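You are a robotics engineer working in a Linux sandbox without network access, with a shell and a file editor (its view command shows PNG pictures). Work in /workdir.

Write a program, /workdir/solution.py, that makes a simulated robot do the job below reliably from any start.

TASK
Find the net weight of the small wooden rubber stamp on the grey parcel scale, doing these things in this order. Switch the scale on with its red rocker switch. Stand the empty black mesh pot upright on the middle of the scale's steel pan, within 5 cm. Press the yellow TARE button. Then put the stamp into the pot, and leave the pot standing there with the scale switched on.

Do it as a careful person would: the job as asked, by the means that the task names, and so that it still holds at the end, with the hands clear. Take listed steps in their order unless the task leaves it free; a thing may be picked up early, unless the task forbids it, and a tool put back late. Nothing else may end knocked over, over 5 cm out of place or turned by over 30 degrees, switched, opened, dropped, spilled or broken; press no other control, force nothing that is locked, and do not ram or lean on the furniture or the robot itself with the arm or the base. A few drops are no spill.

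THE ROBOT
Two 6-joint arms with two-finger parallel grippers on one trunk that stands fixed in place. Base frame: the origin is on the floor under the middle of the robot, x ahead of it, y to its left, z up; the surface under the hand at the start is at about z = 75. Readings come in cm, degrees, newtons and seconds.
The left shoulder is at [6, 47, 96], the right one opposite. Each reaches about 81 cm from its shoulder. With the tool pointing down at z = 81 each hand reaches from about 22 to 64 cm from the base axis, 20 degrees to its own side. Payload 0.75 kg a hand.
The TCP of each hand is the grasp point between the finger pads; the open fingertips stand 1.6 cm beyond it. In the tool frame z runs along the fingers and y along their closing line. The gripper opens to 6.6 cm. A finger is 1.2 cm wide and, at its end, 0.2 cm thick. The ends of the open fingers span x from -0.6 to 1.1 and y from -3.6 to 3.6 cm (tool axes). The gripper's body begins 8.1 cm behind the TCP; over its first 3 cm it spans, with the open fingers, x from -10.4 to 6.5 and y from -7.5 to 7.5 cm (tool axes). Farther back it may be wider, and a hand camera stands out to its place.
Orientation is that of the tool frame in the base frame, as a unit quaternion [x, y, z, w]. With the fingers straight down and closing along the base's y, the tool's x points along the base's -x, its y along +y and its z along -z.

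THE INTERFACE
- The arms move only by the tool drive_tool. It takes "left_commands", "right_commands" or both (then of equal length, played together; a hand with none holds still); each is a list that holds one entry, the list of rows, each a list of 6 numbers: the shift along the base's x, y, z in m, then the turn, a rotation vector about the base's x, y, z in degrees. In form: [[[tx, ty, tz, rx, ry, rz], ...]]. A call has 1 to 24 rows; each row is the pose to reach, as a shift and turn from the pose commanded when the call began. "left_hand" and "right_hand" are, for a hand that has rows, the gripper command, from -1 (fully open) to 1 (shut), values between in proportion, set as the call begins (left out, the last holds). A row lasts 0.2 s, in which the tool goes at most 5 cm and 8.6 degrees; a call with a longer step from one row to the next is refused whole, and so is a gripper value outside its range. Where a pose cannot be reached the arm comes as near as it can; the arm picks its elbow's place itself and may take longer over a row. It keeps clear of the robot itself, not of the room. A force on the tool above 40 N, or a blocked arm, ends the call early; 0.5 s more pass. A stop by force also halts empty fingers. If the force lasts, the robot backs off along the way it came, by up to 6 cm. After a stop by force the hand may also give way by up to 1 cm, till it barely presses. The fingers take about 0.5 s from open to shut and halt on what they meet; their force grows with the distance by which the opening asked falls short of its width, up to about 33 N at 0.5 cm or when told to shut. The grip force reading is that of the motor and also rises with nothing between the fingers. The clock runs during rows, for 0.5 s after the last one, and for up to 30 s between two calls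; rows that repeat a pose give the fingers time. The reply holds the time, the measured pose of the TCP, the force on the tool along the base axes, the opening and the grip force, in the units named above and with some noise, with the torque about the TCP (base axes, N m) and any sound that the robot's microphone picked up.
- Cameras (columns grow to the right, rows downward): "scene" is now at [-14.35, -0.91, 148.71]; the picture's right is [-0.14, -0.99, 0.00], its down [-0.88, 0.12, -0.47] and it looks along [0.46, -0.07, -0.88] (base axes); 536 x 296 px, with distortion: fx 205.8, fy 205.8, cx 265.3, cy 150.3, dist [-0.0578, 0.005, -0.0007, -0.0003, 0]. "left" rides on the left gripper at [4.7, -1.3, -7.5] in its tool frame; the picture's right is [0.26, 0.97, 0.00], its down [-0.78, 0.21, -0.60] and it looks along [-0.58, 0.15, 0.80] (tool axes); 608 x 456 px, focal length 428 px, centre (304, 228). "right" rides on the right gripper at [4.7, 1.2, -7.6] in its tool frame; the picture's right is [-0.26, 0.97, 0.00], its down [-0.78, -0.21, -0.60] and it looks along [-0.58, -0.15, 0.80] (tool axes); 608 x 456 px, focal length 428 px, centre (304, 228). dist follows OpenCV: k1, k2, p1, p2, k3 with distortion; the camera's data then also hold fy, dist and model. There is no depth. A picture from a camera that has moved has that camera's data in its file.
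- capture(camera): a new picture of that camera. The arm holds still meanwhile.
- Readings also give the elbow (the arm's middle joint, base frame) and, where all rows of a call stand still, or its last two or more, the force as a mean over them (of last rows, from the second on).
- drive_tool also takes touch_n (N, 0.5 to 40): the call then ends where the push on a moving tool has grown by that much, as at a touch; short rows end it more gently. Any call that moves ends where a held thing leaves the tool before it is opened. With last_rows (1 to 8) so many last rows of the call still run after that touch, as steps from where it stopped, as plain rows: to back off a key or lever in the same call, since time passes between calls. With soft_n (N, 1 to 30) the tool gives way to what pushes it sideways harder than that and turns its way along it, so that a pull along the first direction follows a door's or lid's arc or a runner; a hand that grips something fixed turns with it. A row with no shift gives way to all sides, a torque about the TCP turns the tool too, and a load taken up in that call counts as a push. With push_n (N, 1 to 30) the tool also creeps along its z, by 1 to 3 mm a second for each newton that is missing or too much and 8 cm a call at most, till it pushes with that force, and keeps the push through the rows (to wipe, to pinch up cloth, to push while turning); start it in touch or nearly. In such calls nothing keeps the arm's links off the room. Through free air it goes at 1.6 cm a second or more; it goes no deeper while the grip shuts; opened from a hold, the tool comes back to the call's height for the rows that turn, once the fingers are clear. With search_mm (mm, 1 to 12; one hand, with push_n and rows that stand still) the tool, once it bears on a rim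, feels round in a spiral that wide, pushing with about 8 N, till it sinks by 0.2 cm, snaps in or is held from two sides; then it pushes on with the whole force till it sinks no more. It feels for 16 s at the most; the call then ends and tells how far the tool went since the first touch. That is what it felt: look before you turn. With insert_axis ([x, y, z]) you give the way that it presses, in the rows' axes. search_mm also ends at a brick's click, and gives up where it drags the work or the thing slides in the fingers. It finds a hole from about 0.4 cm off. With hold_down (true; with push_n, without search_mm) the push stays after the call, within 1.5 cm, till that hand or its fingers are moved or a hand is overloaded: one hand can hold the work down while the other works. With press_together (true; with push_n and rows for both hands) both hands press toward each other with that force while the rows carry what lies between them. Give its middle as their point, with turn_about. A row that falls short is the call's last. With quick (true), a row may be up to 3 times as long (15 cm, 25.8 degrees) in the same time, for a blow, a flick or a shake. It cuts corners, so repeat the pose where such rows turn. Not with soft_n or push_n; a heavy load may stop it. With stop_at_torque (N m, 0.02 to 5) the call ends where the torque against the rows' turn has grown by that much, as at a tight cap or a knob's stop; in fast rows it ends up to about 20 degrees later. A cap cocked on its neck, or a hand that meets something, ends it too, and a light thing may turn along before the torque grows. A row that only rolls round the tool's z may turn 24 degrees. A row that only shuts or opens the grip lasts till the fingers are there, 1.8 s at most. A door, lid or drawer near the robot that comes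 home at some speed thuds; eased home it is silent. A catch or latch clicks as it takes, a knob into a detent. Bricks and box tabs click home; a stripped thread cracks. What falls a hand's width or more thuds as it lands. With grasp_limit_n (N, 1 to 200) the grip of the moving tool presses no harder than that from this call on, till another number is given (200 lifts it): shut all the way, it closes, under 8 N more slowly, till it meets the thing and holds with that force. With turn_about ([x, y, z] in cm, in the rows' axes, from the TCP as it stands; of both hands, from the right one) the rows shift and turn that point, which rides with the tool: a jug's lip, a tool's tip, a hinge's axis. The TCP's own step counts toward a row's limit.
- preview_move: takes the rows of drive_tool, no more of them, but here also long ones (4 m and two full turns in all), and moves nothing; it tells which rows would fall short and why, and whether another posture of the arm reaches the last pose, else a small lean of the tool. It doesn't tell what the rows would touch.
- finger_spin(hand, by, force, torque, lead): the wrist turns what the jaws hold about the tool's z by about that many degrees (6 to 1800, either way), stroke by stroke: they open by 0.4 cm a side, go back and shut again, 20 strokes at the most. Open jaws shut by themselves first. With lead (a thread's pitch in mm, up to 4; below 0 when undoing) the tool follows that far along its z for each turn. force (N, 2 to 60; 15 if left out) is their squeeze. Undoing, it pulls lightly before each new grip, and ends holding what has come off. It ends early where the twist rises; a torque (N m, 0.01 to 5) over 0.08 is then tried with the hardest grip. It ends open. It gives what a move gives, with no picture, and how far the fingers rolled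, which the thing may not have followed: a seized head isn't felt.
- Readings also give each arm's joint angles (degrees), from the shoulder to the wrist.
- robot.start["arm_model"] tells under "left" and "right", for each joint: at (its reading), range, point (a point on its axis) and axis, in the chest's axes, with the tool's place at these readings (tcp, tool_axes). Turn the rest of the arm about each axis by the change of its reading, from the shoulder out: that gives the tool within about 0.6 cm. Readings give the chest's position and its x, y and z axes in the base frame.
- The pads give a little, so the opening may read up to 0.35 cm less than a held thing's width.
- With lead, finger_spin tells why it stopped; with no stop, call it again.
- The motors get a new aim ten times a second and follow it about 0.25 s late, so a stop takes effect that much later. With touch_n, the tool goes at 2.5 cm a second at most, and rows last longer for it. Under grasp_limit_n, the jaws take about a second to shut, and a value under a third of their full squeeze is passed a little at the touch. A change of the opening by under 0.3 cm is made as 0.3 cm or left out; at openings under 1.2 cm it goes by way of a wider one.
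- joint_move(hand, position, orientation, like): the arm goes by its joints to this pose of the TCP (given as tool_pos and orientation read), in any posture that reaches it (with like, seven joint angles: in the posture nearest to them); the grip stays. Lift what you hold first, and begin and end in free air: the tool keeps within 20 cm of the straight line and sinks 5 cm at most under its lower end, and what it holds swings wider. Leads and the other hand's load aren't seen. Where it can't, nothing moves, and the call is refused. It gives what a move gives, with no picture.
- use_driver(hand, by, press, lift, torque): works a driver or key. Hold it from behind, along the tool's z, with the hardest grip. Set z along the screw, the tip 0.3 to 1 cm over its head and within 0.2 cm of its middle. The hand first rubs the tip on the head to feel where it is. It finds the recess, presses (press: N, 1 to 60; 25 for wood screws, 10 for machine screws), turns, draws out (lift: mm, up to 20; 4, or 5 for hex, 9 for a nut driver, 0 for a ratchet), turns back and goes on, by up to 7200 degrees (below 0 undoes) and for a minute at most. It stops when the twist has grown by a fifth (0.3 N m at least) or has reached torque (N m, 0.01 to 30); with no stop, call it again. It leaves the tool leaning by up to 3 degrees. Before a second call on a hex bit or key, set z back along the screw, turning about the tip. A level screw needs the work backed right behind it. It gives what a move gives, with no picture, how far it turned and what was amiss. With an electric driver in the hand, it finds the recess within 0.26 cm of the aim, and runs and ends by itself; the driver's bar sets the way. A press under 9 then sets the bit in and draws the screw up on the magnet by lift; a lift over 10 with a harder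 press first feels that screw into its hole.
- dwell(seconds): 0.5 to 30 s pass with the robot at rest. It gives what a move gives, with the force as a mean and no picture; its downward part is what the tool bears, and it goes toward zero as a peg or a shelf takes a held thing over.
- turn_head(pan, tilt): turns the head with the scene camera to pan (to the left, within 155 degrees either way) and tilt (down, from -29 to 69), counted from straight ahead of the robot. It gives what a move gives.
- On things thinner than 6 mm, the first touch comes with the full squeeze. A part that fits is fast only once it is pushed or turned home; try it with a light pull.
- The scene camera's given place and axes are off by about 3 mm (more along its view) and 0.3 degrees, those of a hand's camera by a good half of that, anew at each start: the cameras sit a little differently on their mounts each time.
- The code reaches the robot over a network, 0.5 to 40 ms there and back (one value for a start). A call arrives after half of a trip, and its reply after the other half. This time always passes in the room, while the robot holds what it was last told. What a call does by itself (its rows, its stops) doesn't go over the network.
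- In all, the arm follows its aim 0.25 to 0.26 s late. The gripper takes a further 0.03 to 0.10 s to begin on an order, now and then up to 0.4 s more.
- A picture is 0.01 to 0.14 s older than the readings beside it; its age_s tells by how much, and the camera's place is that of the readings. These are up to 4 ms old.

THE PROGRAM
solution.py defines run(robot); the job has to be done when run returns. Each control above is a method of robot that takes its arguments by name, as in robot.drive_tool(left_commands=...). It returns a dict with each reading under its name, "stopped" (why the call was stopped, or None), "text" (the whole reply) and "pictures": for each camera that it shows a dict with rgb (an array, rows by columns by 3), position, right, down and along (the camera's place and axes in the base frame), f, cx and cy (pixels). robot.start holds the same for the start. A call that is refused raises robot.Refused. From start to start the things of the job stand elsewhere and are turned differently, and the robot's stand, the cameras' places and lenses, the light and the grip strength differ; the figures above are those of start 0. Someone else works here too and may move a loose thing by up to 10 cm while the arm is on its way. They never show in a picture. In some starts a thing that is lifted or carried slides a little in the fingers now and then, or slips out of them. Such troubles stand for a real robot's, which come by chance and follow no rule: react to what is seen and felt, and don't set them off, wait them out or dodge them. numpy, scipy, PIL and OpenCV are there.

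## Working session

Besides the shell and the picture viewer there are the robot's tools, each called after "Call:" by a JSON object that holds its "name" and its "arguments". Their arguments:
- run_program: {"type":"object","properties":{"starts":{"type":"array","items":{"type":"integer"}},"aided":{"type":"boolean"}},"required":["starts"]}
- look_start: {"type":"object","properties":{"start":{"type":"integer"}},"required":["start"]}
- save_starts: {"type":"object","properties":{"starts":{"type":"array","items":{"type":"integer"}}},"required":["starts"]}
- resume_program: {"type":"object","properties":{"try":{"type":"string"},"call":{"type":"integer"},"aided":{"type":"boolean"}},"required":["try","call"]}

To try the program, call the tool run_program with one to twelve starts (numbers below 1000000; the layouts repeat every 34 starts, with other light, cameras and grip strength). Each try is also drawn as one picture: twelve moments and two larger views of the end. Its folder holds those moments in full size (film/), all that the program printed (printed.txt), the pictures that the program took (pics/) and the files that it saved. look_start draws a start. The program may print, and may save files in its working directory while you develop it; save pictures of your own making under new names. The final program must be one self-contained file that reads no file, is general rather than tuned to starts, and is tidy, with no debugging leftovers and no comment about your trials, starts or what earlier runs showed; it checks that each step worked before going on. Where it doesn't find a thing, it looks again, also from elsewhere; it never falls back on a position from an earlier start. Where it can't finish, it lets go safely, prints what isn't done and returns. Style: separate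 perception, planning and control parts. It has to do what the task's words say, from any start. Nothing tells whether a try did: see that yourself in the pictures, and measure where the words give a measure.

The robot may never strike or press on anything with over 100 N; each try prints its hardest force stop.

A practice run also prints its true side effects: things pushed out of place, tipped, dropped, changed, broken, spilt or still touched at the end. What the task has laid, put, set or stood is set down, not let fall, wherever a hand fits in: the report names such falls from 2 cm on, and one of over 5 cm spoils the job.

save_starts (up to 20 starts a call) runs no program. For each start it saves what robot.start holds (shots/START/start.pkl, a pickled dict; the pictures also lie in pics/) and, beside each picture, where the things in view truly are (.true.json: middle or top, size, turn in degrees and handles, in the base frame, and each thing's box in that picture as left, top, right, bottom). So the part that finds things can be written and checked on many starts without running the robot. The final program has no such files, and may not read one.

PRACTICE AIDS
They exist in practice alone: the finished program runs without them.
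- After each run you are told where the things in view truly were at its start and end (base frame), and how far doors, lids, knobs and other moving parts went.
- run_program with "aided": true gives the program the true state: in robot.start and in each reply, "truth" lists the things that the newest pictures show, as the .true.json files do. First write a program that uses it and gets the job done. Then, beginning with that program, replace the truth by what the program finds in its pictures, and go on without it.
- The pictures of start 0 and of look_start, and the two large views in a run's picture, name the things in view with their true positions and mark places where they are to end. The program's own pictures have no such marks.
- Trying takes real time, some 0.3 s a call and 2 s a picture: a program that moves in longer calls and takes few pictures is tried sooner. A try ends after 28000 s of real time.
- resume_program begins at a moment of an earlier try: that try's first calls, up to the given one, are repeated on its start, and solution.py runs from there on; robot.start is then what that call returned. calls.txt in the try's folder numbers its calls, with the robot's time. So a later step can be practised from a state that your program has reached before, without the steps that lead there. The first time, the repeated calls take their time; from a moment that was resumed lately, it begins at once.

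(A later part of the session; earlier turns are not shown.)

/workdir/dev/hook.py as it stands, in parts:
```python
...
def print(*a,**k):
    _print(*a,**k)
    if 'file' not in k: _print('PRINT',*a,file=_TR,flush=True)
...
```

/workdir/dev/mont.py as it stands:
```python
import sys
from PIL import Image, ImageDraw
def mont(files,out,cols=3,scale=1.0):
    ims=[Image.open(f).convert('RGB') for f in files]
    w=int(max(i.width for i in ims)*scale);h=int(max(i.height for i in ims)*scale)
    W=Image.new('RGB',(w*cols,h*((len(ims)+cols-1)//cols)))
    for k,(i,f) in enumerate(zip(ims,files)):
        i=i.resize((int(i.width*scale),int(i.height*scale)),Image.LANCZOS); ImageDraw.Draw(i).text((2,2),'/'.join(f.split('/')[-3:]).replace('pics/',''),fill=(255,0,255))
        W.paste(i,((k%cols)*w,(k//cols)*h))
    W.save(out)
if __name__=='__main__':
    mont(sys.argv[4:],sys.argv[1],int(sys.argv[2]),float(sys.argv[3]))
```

View /workdir/m0.png

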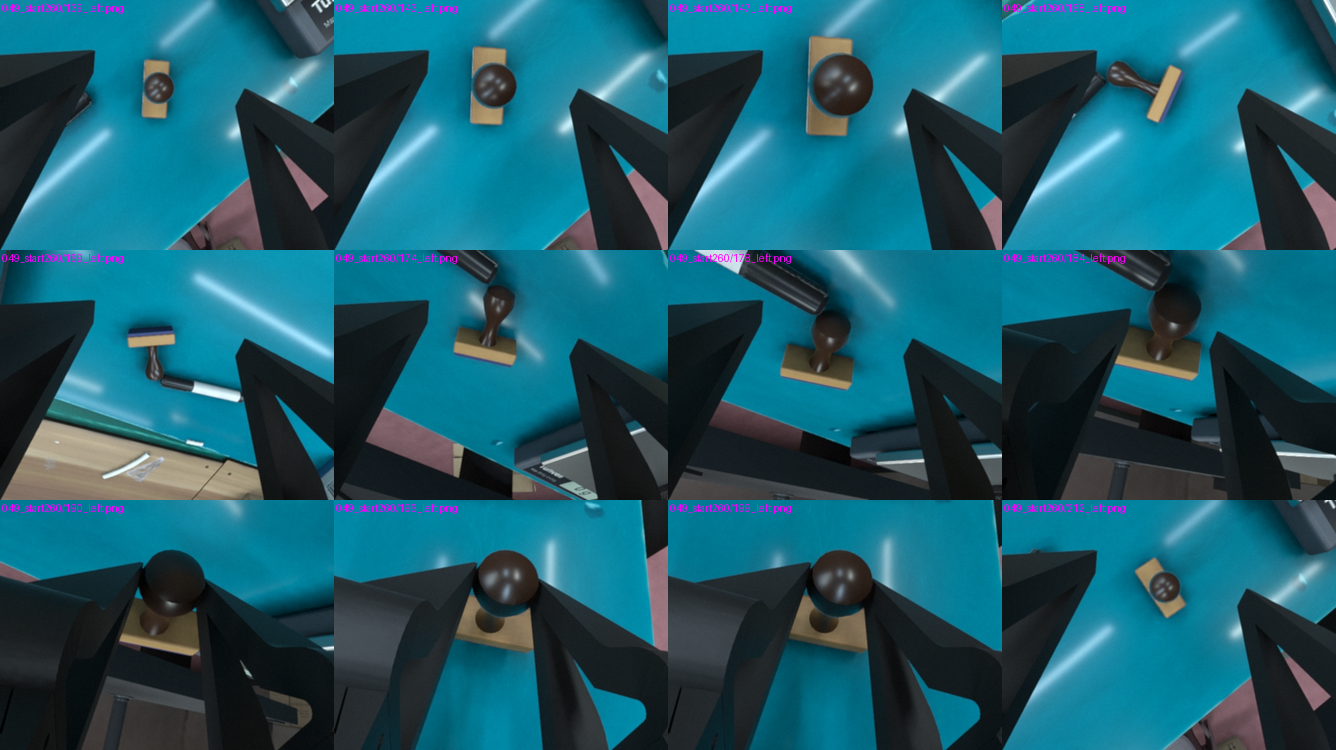

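View /workdir/m1.png

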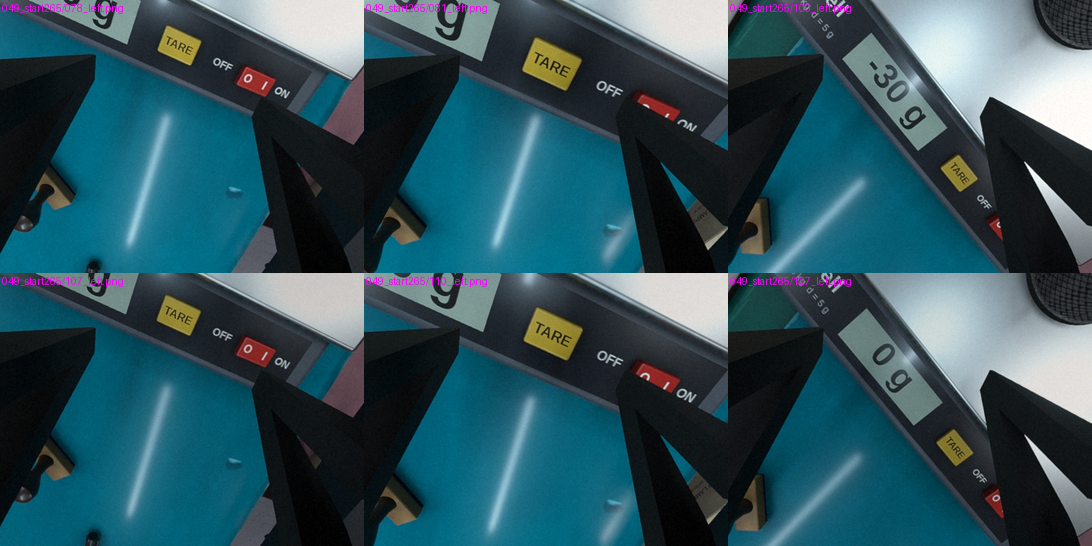

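```bash
cd /workdir && cmp solution.py dev/final_v3.py && python3 - <<'EOF'
import ast,re
s=open('solution.py').read(); t=ast.parse(s)
defs=set()
for n in ast.walk(t):
    if isinstance(n,(ast.FunctionDef,ast.ClassDef)): defs.add(n.name)
    if isinstance(n,(ast.Import,ast.ImportFrom)): defs|={a.asname or a.name for a in n.names}
for n in t.body:
    if isinstance(n,ast.Assign):
        defs|={x.id for tg in n.targets for x in ast.walk(tg) if isinstance(x,ast.Name)}
print('unused:',[d for d in defs if len(re.findall(r'\b'+re.escape(d)+r'\b',s))<2 and not d.startswith('__')])
for f in ast.walk(t):
    if isinstance(f,ast.FunctionDef):
        used={x.id for x in ast.walk(f) if isinstance(x,ast.Name) and isinstance(x.ctx,ast.Load)}
        names={x.id for x in ast.walk(f) if isinstance(x,ast.Name) and isinstance(x.ctx,ast.Store)}|{a.arg for a in f.args.args}
        u=names-used-{'_','self'}
        if u: print('unused local',f.name,u)
print('max line',max(map(len,s.splitlines())))
print([l.strip() for l in s.splitlines() if re.search(r'\bopen\(|truth|pickle|imwrite|trial|debug|start \d|print\(',l)])
EOF
```

```text
unused: []
unused local likely_poses {'score'}
max line 119
['print(f"Not done: {name}.")', 'print(f"The stamp\'s net weight is {self.weight} g.")', 'print(f"Setback: {setback}.")']
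```

Call:
{"name": "run_program", "arguments": {"starts": [306,308,312,314,317,318,319,321,326,329,331,334]}}

```text
start 306: the program ran to its end; ended at 253 s after 159 calls; force stops 0; side effects: none; picture: runs/050_start306/film.png
truly, at the start (base frame, cm): scale switch middle [55.3, 17.5, 79.5], turned to -8.0 degrees (shut -8.0, open 8.0); pen pot middle [48.3, -26.0, 79.9], turned -51.0 degrees; scale platter top [39.9, 3.7, 80.8], turned 94.0 degrees; tare button middle [55.8, 11.1, 79.5], slid to -0.0 (shut 0.0, open 0.3); rubber stamp middle [36.1, 33.5, 78.7], turned -105.0 degrees; pen pot top [48.3, -26.0, 75.4], turned -51.0 degrees; parcel scale middle [42.9, 3.9, 77.9], turned 94.0 degrees; sleeve snippet middle [60.8, 28.6, 75.1], turned -90.0 degrees; marker pen middle [45.0, 50.0, 75.9], turned -90.0 degrees
truly, at the end (base frame, cm): scale switch middle [55.3, 17.5, 79.5], turned to 8.0 degrees (shut -8.0, open 8.0); pen pot middle [39.7, 3.4, 85.7], turned -12.0 degrees; scale platter top [39.9, 3.7, 80.8], turned 94.0 degrees; tare button middle [55.8, 11.1, 79.5], slid to -0.0 (shut 0.0, open 0.3); rubber stamp middle [39.8, 3.3, 84.9], turned -144.0 degrees; marker pen middle [45.0, 50.0, 75.9], turned -90.0 degrees
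truly, parts that move: scale switch turns from -8 (shut) to 8 (open) degrees: -8 at the start, -8 to 8 on the way, 8 at the end; tare button slides from 0 (shut) to 3 (open) mm: -0 at the start, -0 to 2.3 on the way, -0 at the end; pressure roller turns from 0 (shut) to 360 (open) degrees: 0 at the start, 0 to 0 on the way, 0 at the end; tape hub turns from 0 (shut) to 360 (open) degrees: 0 at the start, 0 to 0 on the way, 0 at the end; tape brake turns from 0 (shut) to 7 (open) degrees: -0 at the start, -0 to -0 on the way, -0 at the end
The stamp's net weight is 35 g.

start 308: the program ran to its end; ended at 2252 s after 608 calls; force stops 0; side effects: pen pot tipped; picture: runs/050_start308/film.png
truly, at the start (base frame, cm): scale switch middle [29.5, 16.9, 79.5], turned to -8.0 degrees (shut -8.0, open 8.0); pen pot middle [40.1, -28.9, 79.9], turned -29.0 degrees; scale platter top [40.5, -0.7, 80.8], turned 175.0 degrees; tare button middle [35.9, 16.2, 79.5], slid to -0.0 (shut 0.0, open 0.3); rubber stamp middle [55.3, 32.8, 78.7], turned 59.0 degrees; pen pot top [40.1, -28.9, 75.4], turned -29.0 degrees; parcel scale middle [40.8, 2.3, 77.9], turned 175.0 degrees; sleeve snippet middle [60.8, 28.6, 75.1], turned -90.0 degrees; marker pen middle [45.0, 50.0, 75.9], turned -90.0 degrees
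truly, at the end (base frame, cm): scale switch middle [29.4, 16.9, 79.5], turned to 8.0 degrees (shut -8.0, open 8.0); scale platter top [40.5, -0.7, 80.8], turned 174.0 degrees; tare button middle [35.9, 16.2, 79.5], slid to -0.0 (shut 0.0, open 0.3); rubber stamp middle [55.3, 32.8, 78.7], turned 59.0 degrees; marker pen middle [45.0, 50.0, 75.9], turned -90.0 degrees
truly, parts that move: scale switch turns from -8 (shut) to 8 (open) degrees: -8 at the start, -8 to 8 on the way, 8 at the end; tare button slides from 0 (shut) to 3 (open) mm: -0 at the start, -0 to -0 on the way, -0 at the end; pressure roller turns from 0 (shut) to 360 (open) degrees: 0 at the start, 0 to 0 on the way, 0 at the end
Setback: the pot has slipped out of the fingers.
Setback: the pot isn't where it was seen.
Setback: the pot isn't where it was seen.
Setback: the pot isn't where it was seen.
Setback: the pot can't be found.
Setback: the pot can't be found.
Setback: the pot can't be found.
Setback: the pot can't be found.
Setback: the pot can't be found.
Setback: the pot can't be found.
Setback: the pot can't be found.
Setback: the pot can't be found.
Setback: the pot can't be found.
Setback: the pot can't be found.
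Setback: the pot can't be found.
Setback: the pot can't be found.
Setback: the pot can't be found.
Not done: standing the pot on the middle of the pan.
Not done: pressing TARE.
Not done: putting the stamp into the pot.

start 312: the program ran to its end; ended at 226 s after 150 calls; force stops 0; side effects: none; picture: runs/050_start312/film.png
truly, at the start (base frame, cm): scale switch middle [37.0, 5.2, 79.6], turned to -8.0 degrees (shut -8.0, open 8.0); pen pot middle [46.5, -29.8, 79.9], turned 177.0 degrees; scale platter top [56.5, -1.9, 81.0], turned -148.0 degrees; tare button middle [42.5, 8.7, 79.6], slid to -0.0 (shut 0.0, open 0.3); rubber stamp middle [40.3, 34.4, 78.7], turned -91.0 degrees; pen pot top [46.5, -29.8, 75.4], turned 177.0 degrees; parcel scale middle [54.9, 0.7, 78.1], turned -148.0 degrees; sleeve snippet middle [60.8, 28.6, 75.1], turned -90.0 degrees
truly, at the end (base frame, cm): scale switch middle [37.0, 5.2, 79.6], turned to 8.0 degrees (shut -8.0, open 8.0); pen pot middle [54.7, -0.4, 85.9], turned -179.0 degrees; tare button middle [42.5, 8.7, 79.6], slid to -0.0 (shut 0.0, open 0.3); rubber stamp middle [54.7, -0.5, 85.1], turned -88.0 degrees; pen pot top [54.7, -0.4, 81.4], turned -179.0 degrees; marker pen middle [45.0, 50.0, 75.9], turned -90.0 degrees
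truly, parts that move: scale switch turns from -8 (shut) to 8 (open) degrees: -8 at the start, -8 to 8 on the way, 8 at the end; tare button slides from 0 (shut) to 3 (open) mm: -0 at the start, -0 to 2.9 on the way, -0 at the end; pressure roller turns from 0 (shut) to 360 (open) degrees: 0 at the start, 0 to 0 on the way, 0 at the end; tape hub turns from 0 (shut) to 360 (open) degrees: 0 at the start, 0 to 0 on the way, 0 at the end; tape brake turns from 0 (shut) to 7 (open) degrees: -0 at the start, -0 to -0 on the way, -0 at the end
The stamp's net weight is 35 g.

start 314: the program ran to its end; ended at 256 s after 154 calls; force stops 0; side effects: none; picture: runs/050_start314/film.png
truly, at the start (base frame, cm): scale switch middle [25.5, 7.7, 79.5], turned to -8.0 degrees (shut -8.0, open 8.0); pen pot middle [45.3, -42.1, 79.9], turned 73.0 degrees; scale platter top [39.5, -7.7, 80.8], turned -175.0 degrees; tare button middle [32.0, 8.2, 79.5], slid to -0.0 (shut 0.0, open 0.3); rubber stamp middle [40.4, 25.9, 78.7], turned -143.0 degrees; pen pot top [45.3, -42.1, 75.4], turned 73.0 degrees; parcel scale middle [39.2, -4.7, 77.9], turned -175.0 degrees; sleeve snippet middle [55.8, 23.6, 75.1], turned -90.0 degrees
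truly, at the end (base frame, cm): scale switch middle [25.5, 7.7, 79.5], turned to 8.0 degrees (shut -8.0, open 8.0); pen pot middle [37.2, -4.8, 85.7], turned 126.0 degrees; tare button middle [32.0, 8.2, 79.5], slid to -0.0 (shut 0.0, open 0.3); rubber stamp middle [37.4, -5.2, 84.9], turned -145.0 degrees; marker pen middle [40.0, 45.0, 75.9], turned -90.0 degrees
truly, parts that move: scale switch turns from -8 (shut) to 8 (open) degrees: -8 at the start, -8 to 8 on the way, 8 at the end; tare button slides from 0 (shut) to 3 (open) mm: -0 at the start, -0 to 2.5 on the way, -0 at the end; tape hub turns from 0 (shut) to 360 (open) degrees: 0 at the start, 0 to 0 on the way, 0 at the end; pressure roller turns from 0 (shut) to 360 (open) degrees: 0 at the start, 0 to 0 on the way, 0 at the end
The stamp's net weight is 35 g.

start 317: the program ran to its end; ended at 258 s after 163 calls; force stops 0; side effects: none; picture: runs/050_start317/film.png
truly, at the start (base frame, cm): scale switch middle [55.1, -13.5, 79.5], turned to -8.0 degrees (shut -8.0, open 8.0); pen pot middle [51.0, -36.0, 79.9], turned 98.0 degrees; scale platter top [46.2, 5.2, 80.8], turned -12.0 degrees; tare button middle [48.8, -12.1, 79.5], slid to -0.0 (shut 0.0, open 0.3); rubber stamp middle [59.5, 33.7, 78.7], turned -104.0 degrees; pen pot top [51.0, -36.0, 75.4], turned 98.0 degrees; parcel scale middle [45.6, 2.3, 77.9], turned -12.0 degrees; sleeve offcut middle [66.3, -35.6, 74.5], turned -90.0 degrees; sleeve offcut middle [68.5, -35.9, 74.7], turned -90.0 degrees
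truly, at the end (base frame, cm): pen pot middle [45.8, 4.9, 85.7], turned 120.0 degrees; tare button middle [48.8, -12.1, 79.5], slid to -0.0 (shut 0.0, open 0.3); rubber stamp middle [45.9, 4.7, 84.9], turned -147.0 degrees; pen pot top [45.8, 4.9, 81.2], turned 120.0 degrees; marker pen middle [45.0, 50.0, 75.9], turned -90.0 degrees
truly, parts that move: scale switch turns from -8 (shut) to 8 (open) degrees: -8 at the start, -8 to 8 on the way, 8 at the end; tare button slides from 0 (shut) to 3 (open) mm: -0 at the start, -0 to 3 on the way, -0 at the end; pressure roller turns from 0 (shut) to 360 (open) degrees: 0 at the start, 0 to 0 on the way, 0 at the end; tape hub turns from 0 (shut) to 360 (open) degrees: 0 at the start, 0 to 0 on the way, 0 at the end; tape brake turns from 0 (shut) to 7 (open) degrees: -0 at the start, -0 to -0 on the way, -0 at the end
The stamp's net weight is 35 g.

start 318: the program ran to its end; ended at 299 s after 161 calls; force stops 0; side effects: none; picture: runs/050_start318/film.png
truly, at the start (base frame, cm): scale switch middle [43.2, 17.7, 79.6], turned to -8.0 degrees (shut -8.0, open 8.0); pen pot middle [56.0, -28.8, 79.9], turned 169.0 degrees; scale platter top [58.3, 3.6, 81.0], turned -171.0 degrees; tare button middle [49.6, 18.8, 79.6], slid to -0.0 (shut 0.0, open 0.3); rubber stamp middle [44.3, 41.5, 78.7], turned 47.0 degrees; pen pot top [56.0, -28.8, 75.4], turned 169.0 degrees; parcel scale middle [57.9, 6.6, 78.1], turned -171.0 degrees; sleeve snippet middle [60.8, 33.6, 75.1], turned -90.0 degrees
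truly, at the end (base frame, cm): scale switch middle [43.1, 17.7, 79.6], turned to 8.0 degrees (shut -8.0, open 8.0); pen pot middle [55.8, 6.0, 85.8], turned -171.0 degrees; scale platter top [58.3, 3.6, 81.0], turned -171.0 degrees; tare button middle [49.6, 18.8, 79.6], slid to -0.0 (shut 0.0, open 0.3); rubber stamp middle [56.1, 6.1, 85.1], turned 33.0 degrees; pen pot top [55.8, 6.0, 81.3], turned -171.0 degrees; marker pen middle [45.0, 55.0, 75.9], turned -90.0 degrees
truly, parts that move: scale switch turns from -8 (shut) to 8 (open) degrees: -8 at the start, -8 to 8 on the way, 8 at the end; tare button slides from 0 (shut) to 3 (open) mm: -0 at the start, -0 to 3 on the way, -0 at the end; pressure roller turns from 0 (shut) to 360 (open) degrees: 0 at the start, 0 to 0 on the way, 0 at the end; tape hub turns from 0 (shut) to 360 (open) degrees: 0 at the start, 0 to 0 on the way, 0 at the end; tape brake turns from 0 (shut) to 7 (open) degrees: -0 at the start, -0 to -0 on the way, -0 at the end
The stamp's net weight is 35 g.

start 319: the program ran to its end; ended at 2280 s after 664 calls; force stops 0; side effects: none; picture: runs/050_start319/film.png
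truly, at the start (base frame, cm): scale switch middle [28.5, 1.0, 79.5], turned to -8.0 degrees (shut -8.0, open 8.0); pen pot middle [40.0, -18.7, 79.9], turned 36.0 degrees; scale platter top [43.5, 15.3, 80.8], turned -84.0 degrees; tare button middle [27.8, 7.4, 79.5], slid to -0.0 (shut 0.0, open 0.3); rubber stamp middle [51.7, 44.4, 78.7], turned -11.0 degrees; pen pot top [40.0, -18.7, 75.4], turned 36.0 degrees; parcel scale middle [40.5, 15.0, 77.9], turned -84.0 degrees; sleeve snippet middle [60.8, 33.6, 75.1], turned -90.0 degrees; marker pen middle [45.0, 55.0, 75.9], turned -90.0 degrees
truly, at the end (base frame, cm): scale switch middle [28.5, 0.9, 79.5], turned to 8.0 degrees (shut -8.0, open 8.0); pen pot middle [43.3, 15.2, 85.7], turned 81.0 degrees; scale platter top [43.5, 15.3, 80.8], turned -84.0 degrees; tare button middle [27.8, 7.4, 79.5], slid to -0.0 (shut 0.0, open 0.3); rubber stamp middle [44.0, 46.0, 77.2], turned 127.0 degrees; pen pot top [43.3, 15.2, 81.2], turned 81.0 degrees; marker pen middle [45.0, 55.0, 75.9], turned -90.0 degrees; parcel scale middle [40.5, 15.0, 77.9], turned -84.0 degrees; sleeve snippet middle [60.8, 33.6, 75.1], turned -90.0 degrees
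truly, parts that move: scale switch turns from -8 (shut) to 8 (open) degrees: -8 at the start, -8 to 8 on the way, 8 at the end; tare button slides from 0 (shut) to 3 (open) mm: -0 at the start, -0 to 2.9 on the way, -0 at the end; pressure roller turns from 0 (shut) to 360 (open) degrees: 0 at the start, 0 to 0 on the way, 0 at the end; short carton flap turns from 0 (shut) to 120 (open) degrees: 120 at the start, 120 to 120 on the way, 120 at the end; tape hub turns from 0 (shut) to 360 (open) degrees: 0 at the start, 0 to 0 on the way, 0 at the end; tape brake turns from 0 (shut) to 7 (open) degrees: -0 at the start, -0 to -0 on the way, -0 at the end
Setback: the pot stands too far from the middle of the pan.
Setback: the pot isn't where it was seen.
Setback: the stamp has slipped out of the fingers.
Setback: the stamp can't be found.
Setback: the stamp can't be found.
Setback: the stamp can't be found.
Setback: the stamp can't be found.
Setback: the stamp can't be found.
Setback: the stamp can't be found.
Setback: the stamp can't be found.
Setback: the stamp can't be found.
Setback: the stamp can't be found.
Setback: the stamp can't be found.
Setback: the stamp can't be found.
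Setback: the stamp isn't where it was seen.
Not done: putting the stamp into the pot.

start 321: the program ran to its end; ended at 276 s after 171 calls; force stops 0; side effects: none; picture: runs/050_start321/film.png
truly, at the start (base frame, cm): scale switch middle [45.7, -16.4, 79.8], turned to -8.0 degrees (shut -8.0, open 8.0); pen pot middle [34.4, -32.8, 79.9], turned 84.0 degrees; scale platter top [58.8, -0.3, 81.0], turned -77.0 degrees; tare button middle [44.3, -10.1, 79.7], slid to -0.0 (shut 0.0, open 0.3); rubber stamp middle [42.0, 27.4, 78.7], turned 33.0 degrees; pen pot top [34.4, -32.8, 75.4], turned 84.0 degrees; parcel scale middle [55.9, -1.0, 78.1], turned -77.0 degrees
truly, at the end (base frame, cm): scale switch middle [45.7, -16.4, 79.8], turned to 8.0 degrees (shut -8.0, open 8.0); pen pot middle [56.9, 0.7, 85.9], turned 87.0 degrees; scale platter top [58.8, -0.3, 81.0], turned -77.0 degrees; tare button middle [44.3, -10.1, 79.7], slid to -0.0 (shut 0.0, open 0.3); rubber stamp middle [56.8, 0.7, 85.1], turned 50.0 degrees; pen pot top [57.0, 0.7, 81.4], turned 87.0 degrees; marker pen middle [45.0, 45.0, 75.9], turned -90.0 degrees
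truly, parts that move: scale switch turns from -8 (shut) to 8 (open) degrees: -8 at the start, -8 to 8 on the way, 8 at the end; tare button slides from 0 (shut) to 3 (open) mm: -0 at the start, -0 to 3 on the way, -0 at the end; pressure roller turns from 0 (shut) to 360 (open) degrees: 0 at the start, 0 to 0 on the way, 0 at the end; tape hub turns from 0 (shut) to 360 (open) degrees: 0 at the start, 0 to 0 on the way, 0 at the end; tape brake turns from 0 (shut) to 7 (open) degrees: -0 at the start, -0 to -0 on the way, -0 at the end
The stamp's net weight is 35 g.

start 326: the program ran to its end; ended at 258 s after 172 calls; force stops 0; side effects: none; picture: runs/050_start326/film.png
truly, at the start (base frame, cm): scale switch middle [63.8, 19.2, 79.8], turned to -8.0 degrees (shut -8.0, open 8.0); pen pot middle [46.3, -30.3, 79.9], turned -168.0 degrees; scale platter top [55.0, 0.4, 80.9], turned 117.0 degrees; tare button middle [66.8, 13.4, 79.8], slid to -0.0 (shut 0.0, open 0.3); rubber stamp middle [34.7, 30.9, 78.7], turned 116.0 degrees; daylight lamp box middle [55.3, 91.0, 86.3], turned -87.0 degrees; marker pen middle [45.0, 50.0, 75.9], turned -90.0 degrees; parcel scale middle [57.7, 1.8, 78.1], turned 117.0 degrees; daylight lamp box middle [55.5, 104.0, 86.3], turned -94.0 degrees
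truly, at the end (base frame, cm): scale switch middle [63.8, 19.2, 79.8], turned to 8.0 degrees (shut -8.0, open 8.0); pen pot middle [52.4, 0.8, 85.8], turned -159.0 degrees; scale platter top [55.0, 0.4, 80.9], turned 117.0 degrees; tare button middle [66.8, 13.4, 79.8], slid to -0.0 (shut 0.0, open 0.3); rubber stamp middle [52.8, 0.6, 85.1], turned 74.0 degrees; marker pen middle [45.0, 50.0, 75.9], turned -90.0 degrees
truly, parts that move: scale switch turns from -8 (shut) to 8 (open) degrees: -8 at the start, -8 to 8 on the way, 8 at the end; tare button slides from 0 (shut) to 3 (open) mm: -0 at the start, -0 to 2.4 on the way, -0 at the end; pressure roller turns from 0 (shut) to 360 (open) degrees: 0 at the start, 0 to 0 on the way, 0 at the end; tape hub turns from 0 (shut) to 360 (open) degrees: 0 at the start, 0 to 0 on the way, 0 at the end; tape brake turns from 0 (shut) to 7 (open) degrees: -0 at the start, -0 to -0 on the way, -0 at the end
The stamp's net weight is 35 g.

start 329: the program ran to its end; ended at 302 s after 201 calls; force stops 0; side effects: none; picture: runs/050_start329/film.png
truly, at the start (base frame, cm): pen pot middle [42.1, -31.8, 79.9], turned -14.0 degrees; scale platter top [50.3, 8.3, 81.0], turned 3.0 degrees; rubber stamp middle [44.9, 35.5, 78.7], turned 90.0 degrees; pen pot top [42.1, -31.8, 75.4], turned -14.0 degrees; parcel scale middle [50.5, 5.3, 78.1], turned 3.0 degrees; sleeve offcut middle [56.3, -35.6, 74.5], turned -90.0 degrees; sleeve offcut middle [58.5, -35.9, 74.7], turned -90.0 degrees; sleeve snippet middle [50.8, 28.6, 75.1], turned -90.0 degrees
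truly, at the end (base frame, cm): scale switch middle [63.8, -7.5, 79.8], turned to 8.0 degrees (shut -8.0, open 8.0); pen pot middle [47.4, 6.2, 85.8], turned -9.0 degrees; scale platter top [50.3, 8.3, 81.0], turned 3.0 degrees; tare button middle [57.3, -7.8, 79.8], slid to -0.0 (shut 0.0, open 0.3); rubber stamp middle [47.7, 6.4, 85.1], turned 73.0 degrees; pen pot top [47.5, 6.2, 81.3], turned -9.0 degrees; marker pen middle [35.0, 50.0, 75.9], turned -90.0 degrees; sleeve offcut middle [53.2, -54.8, 75.0], turned -89.0 degrees; sleeve offcut middle [50.5, -61.0, 75.1], turned -90.0 degrees; sleeve offcut middle [57.1, -49.4, 74.7], turned -90.0 degrees; sleeve offcut middle [58.5, -35.9, 74.7], turned -90.0 degrees
truly, parts that move: tare button slides from 0 (shut) to 3 (open) mm: -0 at the start, -0 to 3 on the way, -0 at the end; pressure roller turns from 0 (shut) to 360 (open) degrees: 0 at the start, 0 to 0 on the way, 0 at the end; tape hub turns from 0 (shut) to 360 (open) degrees: 0 at the start, 0 to 0 on the way, 0 at the end; tape brake turns from 0 (shut) to 7 (open) degrees: -0 at the start, -0 to -0 on the way, -0 at the end; scale switch turns from -8 (shut) to 8 (open) degrees: -8 at the start, -8 to 8 on the way, 8 at the end
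Setback: the pot has slipped out of the fingers.
The stamp's net weight is 35 g.

start 331: the program ran to its end; ended at 254 s after 161 calls; force stops 0; side effects: none; picture: runs/050_start331/film.png
truly, at the start (base frame, cm): scale switch middle [40.6, -7.7, 79.5], turned to -8.0 degrees (shut -8.0, open 8.0); pen pot middle [56.8, -36.0, 79.9], turned 113.0 degrees; scale platter top [57.0, 5.0, 80.8], turned -90.0 degrees; tare button middle [40.6, -1.2, 79.5], slid to -0.0 (shut 0.0, open 0.3); rubber stamp middle [52.7, 28.6, 78.7], turned 64.0 degrees; pen pot top [56.8, -36.0, 75.4], turned 113.0 degrees; parcel scale middle [54.0, 5.0, 77.9], turned -90.0 degrees
truly, at the end (base frame, cm): scale switch middle [40.6, -7.7, 79.5], turned to 8.0 degrees (shut -8.0, open 8.0); pen pot middle [54.0, 5.4, 85.7], turned 159.0 degrees; scale platter top [57.0, 5.0, 80.8], turned -90.0 degrees; tare button middle [40.6, -1.2, 79.5], slid to -0.0 (shut 0.0, open 0.3); rubber stamp middle [54.3, 5.4, 84.9], turned 64.0 degrees; pen pot top [54.0, 5.4, 81.2], turned 159.0 degrees; marker pen middle [50.0, 50.0, 75.9], turned -90.0 degrees
truly, parts that move: scale switch turns from -8 (shut) to 8 (open) degrees: -8 at the start, -8 to 8 on the way, 8 at the end; tare button slides from 0 (shut) to 3 (open) mm: -0 at the start, -0 to 2.2 on the way, -0 at the end; tape hub turns from 0 (shut) to 360 (open) degrees: 0 at the start, 0 to 0 on the way, 0 at the end; pressure roller turns from 0 (shut) to 360 (open) degrees: 0 at the start, 0 to 0 on the way, 0 at the end
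The stamp's net weight is 35 g.

start 334: the program ran to its end; ended at 322 s after 194 calls; force stops 0; side effects: none; picture: runs/050_start334/film.png
truly, at the start (base frame, cm): scale switch middle [41.6, -7.2, 79.6], turned to -8.0 degrees (shut -8.0, open 8.0); pen pot middle [44.1, -34.4, 79.9], turned -30.0 degrees; scale platter top [60.5, 1.3, 81.0], turned -103.0 degrees; tare button middle [43.1, -0.9, 79.6], slid to -0.0 (shut 0.0, open 0.3); rubber stamp middle [51.3, 36.4, 78.7], turned 150.0 degrees; parcel scale middle [57.6, 2.0, 78.1], turned -103.0 degrees
truly, at the end (base frame, cm): pen pot middle [59.1, 4.8, 85.9], turned 27.0 degrees; scale platter top [60.5, 1.3, 81.0], turned -103.0 degrees; tare button middle [43.1, -0.9, 79.6], slid to -0.0 (shut 0.0, open 0.3); rubber stamp middle [59.1, 4.7, 85.1], turned 149.0 degrees; marker pen middle [45.0, 55.0, 75.9], turned -90.0 degrees
truly, parts that move: scale switch turns from -8 (shut) to 8 (open) degrees: -8 at the start, -8 to 8 on the way, 8 at the end; tare button slides from 0 (shut) to 3 (open) mm: -0 at the start, -0 to 2.4 on the way, -0 at the end; pressure roller turns from 0 (shut) to 360 (open) degrees: 0 at the start, 0 to 0 on the way, 0 at the end; tape hub turns from 0 (shut) to 360 (open) degrees: 0 at the start, 0 to 0 on the way, 0 at the end; tape brake turns from 0 (shut) to 7 (open) degrees: -0 at the start, -0 to -0 on the way, -0 at the end
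Setback: the pot stands too far from the middle of the pan.
The stamp's net weight is 35 g.
```

```bash
cd /workdir; for s in 308 319; do ls runs/050_start$s/pics/*.png | xargs -n1 basename | sed 's/.png//' | head -75 | tail -68 | tr '\n' ' '; echo; awk '$4=="capture"{printf "%s@%d ", $1, $2}' runs/050_start$s/calls.txt | cut -c1-620; echo; done
```

```text
037_scene 038_scene 042_right 047_right 051_right 060_scene 063_scene 066_scene 069_left 073_right 077_left 080_left 084_right 088_left 092_right 096_right 100_scene 102_scene 104_scene 106_left 110_right 114_left 116_left 120_right 123_left 127_right 130_right 135_scene 137_scene 139_scene 141_right 145_left 147_left 151_right 154_left 158_right 162_right 167_scene 169_scene 171_scene 173_left 175_left 179_right 182_left 185_left 188_right 191_left 195_right 198_left 200_left 204_right 207_left 210_scene 212_scene 214_scene 216_right 219_left 221_left 225_right 229_left 232_right 236_left 238_left 241_right 244_left 248_scene 250_scene 252_scene 
4@6 7@14 9@21 25@48 28@55 29@56 32@64 36@69 39@74 46@86 48@95 50@102 52@111 55@126 58@140 60@151 63@166 66@177 69@190 72@199 76@205 78@213 80@221 82@229 85@244 88@256 90@267 93@280 96@292 99@305 102@315 106@321 108@329 110@337 112@346 115@360 117@371 120@384 123@396 126@409 130@424 134@429 136@437 138@444 140@454 142@465 145@478 148@491 150@502 153@516 156@527 159@540 162@553 164@564 167@578 170@588 173@598 175@605 177@613 179@621 182@634 184@644 187@658 191@669 194@681 197@692 199@702 202@715 205@724 208@733 210@740 212@747 214@756 217@769 220@781 222@790 225@803 228@814 231@826 234@838 236@848 239@862 242@872 2

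045_right 051_scene 052_scene 058_right 060_right 066_right 071_right 075_right 077_right 097_scene 098_scene 100_left 107_left 110_scene 115_left 119_left 124_left 127_left 129_left 133_left 147_scene 148_scene 151_left 156_left 173_left 176_scene 177_scene 181_left 186_left 191_left 195_left 202_scene 204_left 206_scene 208_scene 210_scene 212_left 216_right 219_left 222_left 225_right 229_left 232_right 236_left 238_left 242_right 245_left 248_scene 250_left 252_scene 254_scene 256_scene 258_left 261_right 264_right 267_left 269_left 273_right 276_left 279_right 283_left 285_left 288_right 292_left 295_scene 297_left 299_scene 301_scene 
4@7 6@18 10@28 15@40 36@71 40@84 41@85 45@99 47@102 52@108 56@114 59@120 61@122 78@145 79@146 81@153 87@161 89@165 93@178 97@184 101@190 104@194 106@196 109@200 122@217 123@218 126@224 130@234 145@259 148@267 149@268 153@280 157@285 162@292 166@297 172@307 174@310 176@314 178@325 180@337 182@350 185@362 188@374 190@385 193@400 196@412 199@425 202@439 204@450 207@464 210@475 213@486 215@490 217@494 219@504 221@517 223@531 226@544 228@553 231@567 233@577 236@591 239@603 242@615 245@629 247@639 250@653 253@663 256@673 258@677 260@681 262@692 264@704 266@716 269@730 271@740 274@752 276@763 279@777 282@788 285@801 288
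```

View /workdir/runs/050_start308/film.png

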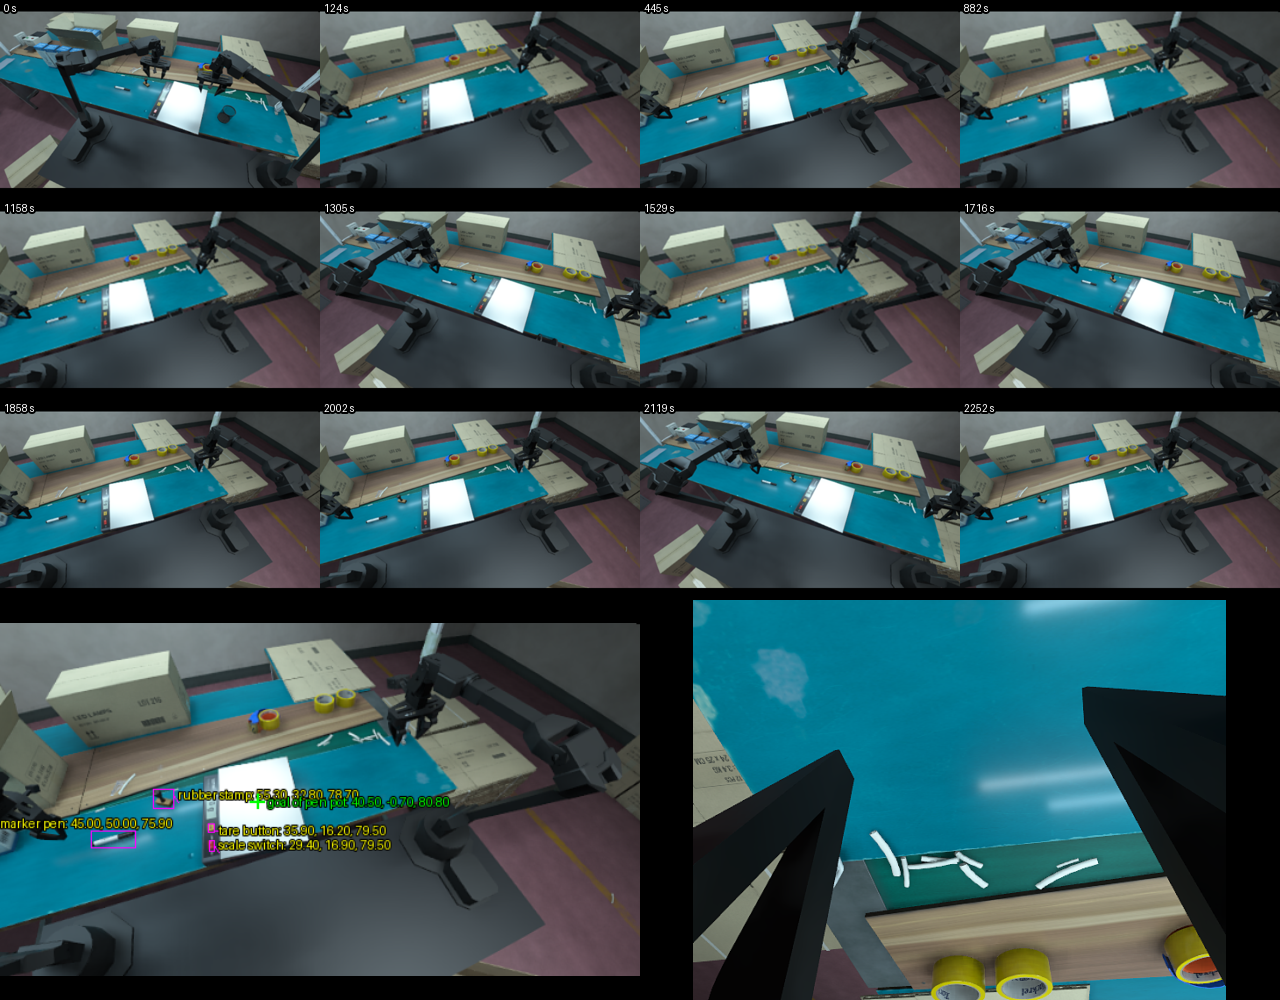

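```bash
cd /workdir && P=runs/050_start308/pics && Q=runs/050_start319/pics && python3 dev/mont.py m0.png 4 0.55 $P/042_right.png $P/047_right.png $P/051_right.png $P/060_scene.png $Q/181_left.png $Q/186_left.png $Q/191_left.png $Q/195_left.png $Q/204_left.png $Q/212_left.png $Q/222_left.png $Q/232_right.png; sed -n 39,46p runs/050_start308/calls.txt | tr '\n' ';'; echo; sed -n 162,175p runs/050_start319/calls.txt | tr '\n' ';'; ls runs/050_start308/film runs/050_start319/film | tr '\n' ' '
```

```text
39 74.4 s capture;40 76.8 s drive_tool;41 78.9 s drive_tool;42 80.7 s drive_tool;43 82.0 s drive_tool;44 84.1 s drive_tool;45 86.2 s drive_tool;46 86.2 s capture;
162 292.5 s capture;163 294.4 s drive_tool;164 296.0 s drive_tool;165 297.9 s drive_tool;166 297.9 s capture;167 300.5 s drive_tool;168 301.9 s drive_tool;169 303.4 s drive_tool;170 304.7 s drive_tool;171 307.1 s drive_tool;172 307.1 s capture;173 310.8 s drive_tool;174 310.8 s capture;175 314.6 s drive_tool;runs/050_start308/film: 00_0s.png 01_124s.png 02_445s.png 03_882s.png 04_1158s.png 05_1305s.png 06_1529s.png 07_1716s.png 08_1858s.png 09_2002s.png 10_2119s.png 11_2252s.png  runs/050_start319/film: 00_0s.png 01_210s.png 02_494s.png 03_875s.png 04_1201s.png 05_1400s.png 06_1565s.png 07_1818s.png 08_1877s.png 09_2033s.png 10_2182s.png 11_2280s.png 
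```

View /workdir/m0.png

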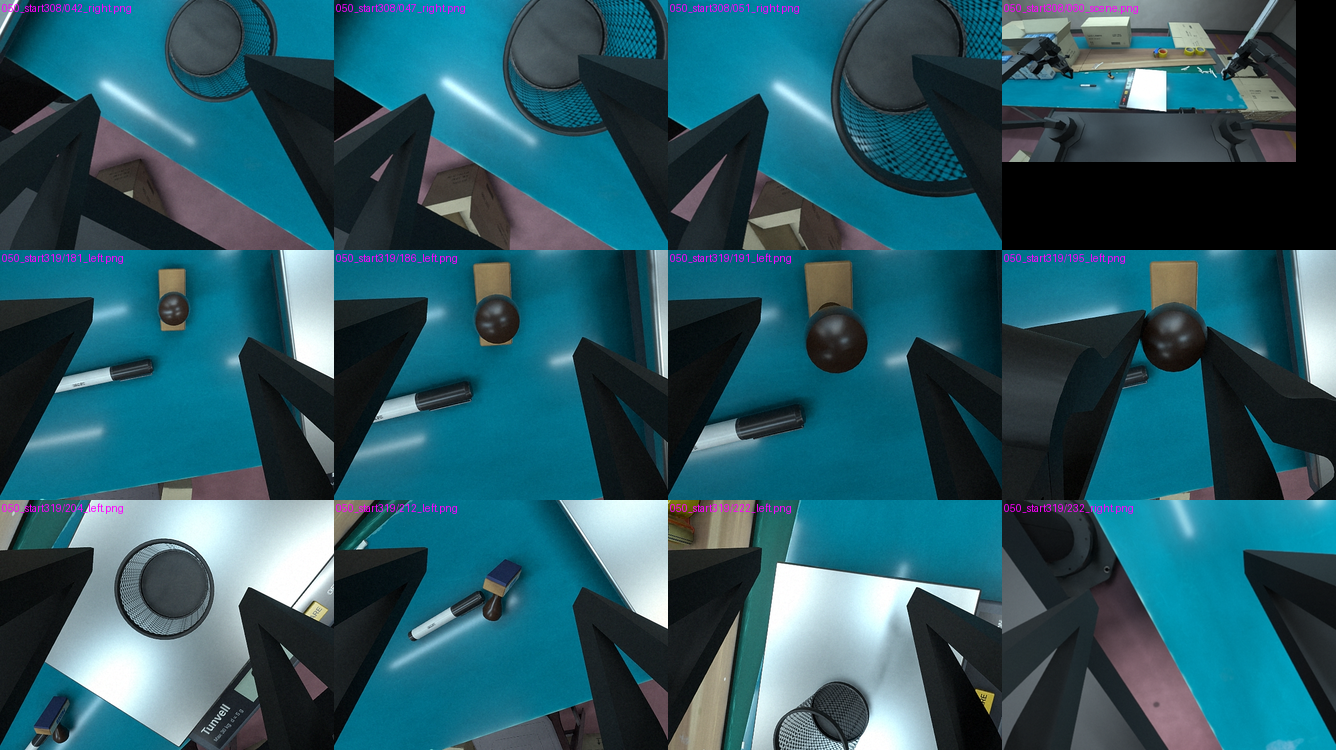

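```bash
cd /workdir; P=runs/050_start308/pics && Q=runs/050_start319/pics && python3 dev/mont.py m0.png 3 0.6 $P/092_right.png $P/096_right.png $P/130_right.png $P/162_right.png $Q/212_left.png $Q/238_left.png; cat $P/092_right.json; cat $P/096_right.json
```

```text
{"position": [28.65, -16.59, 106.27], "right": [0.8854, -0.4425, 0.1424], "down": [-0.464, -0.8233, 0.3269], "along": [-0.0274, -0.3555, -0.9342], "f": 428.2, "cx": 304.0, "cy": 228.0, "age_s": 0.033}{"position": [21.62, -19.58, 100.63], "right": [0.9728, -0.2263, -0.0484], "down": [-0.1865, -0.8907, 0.4147], "along": [-0.137, -0.3944, -0.9087], "f": 428.2, "cx": 304.0, "cy": 228.0, "age_s": 0.042}
```

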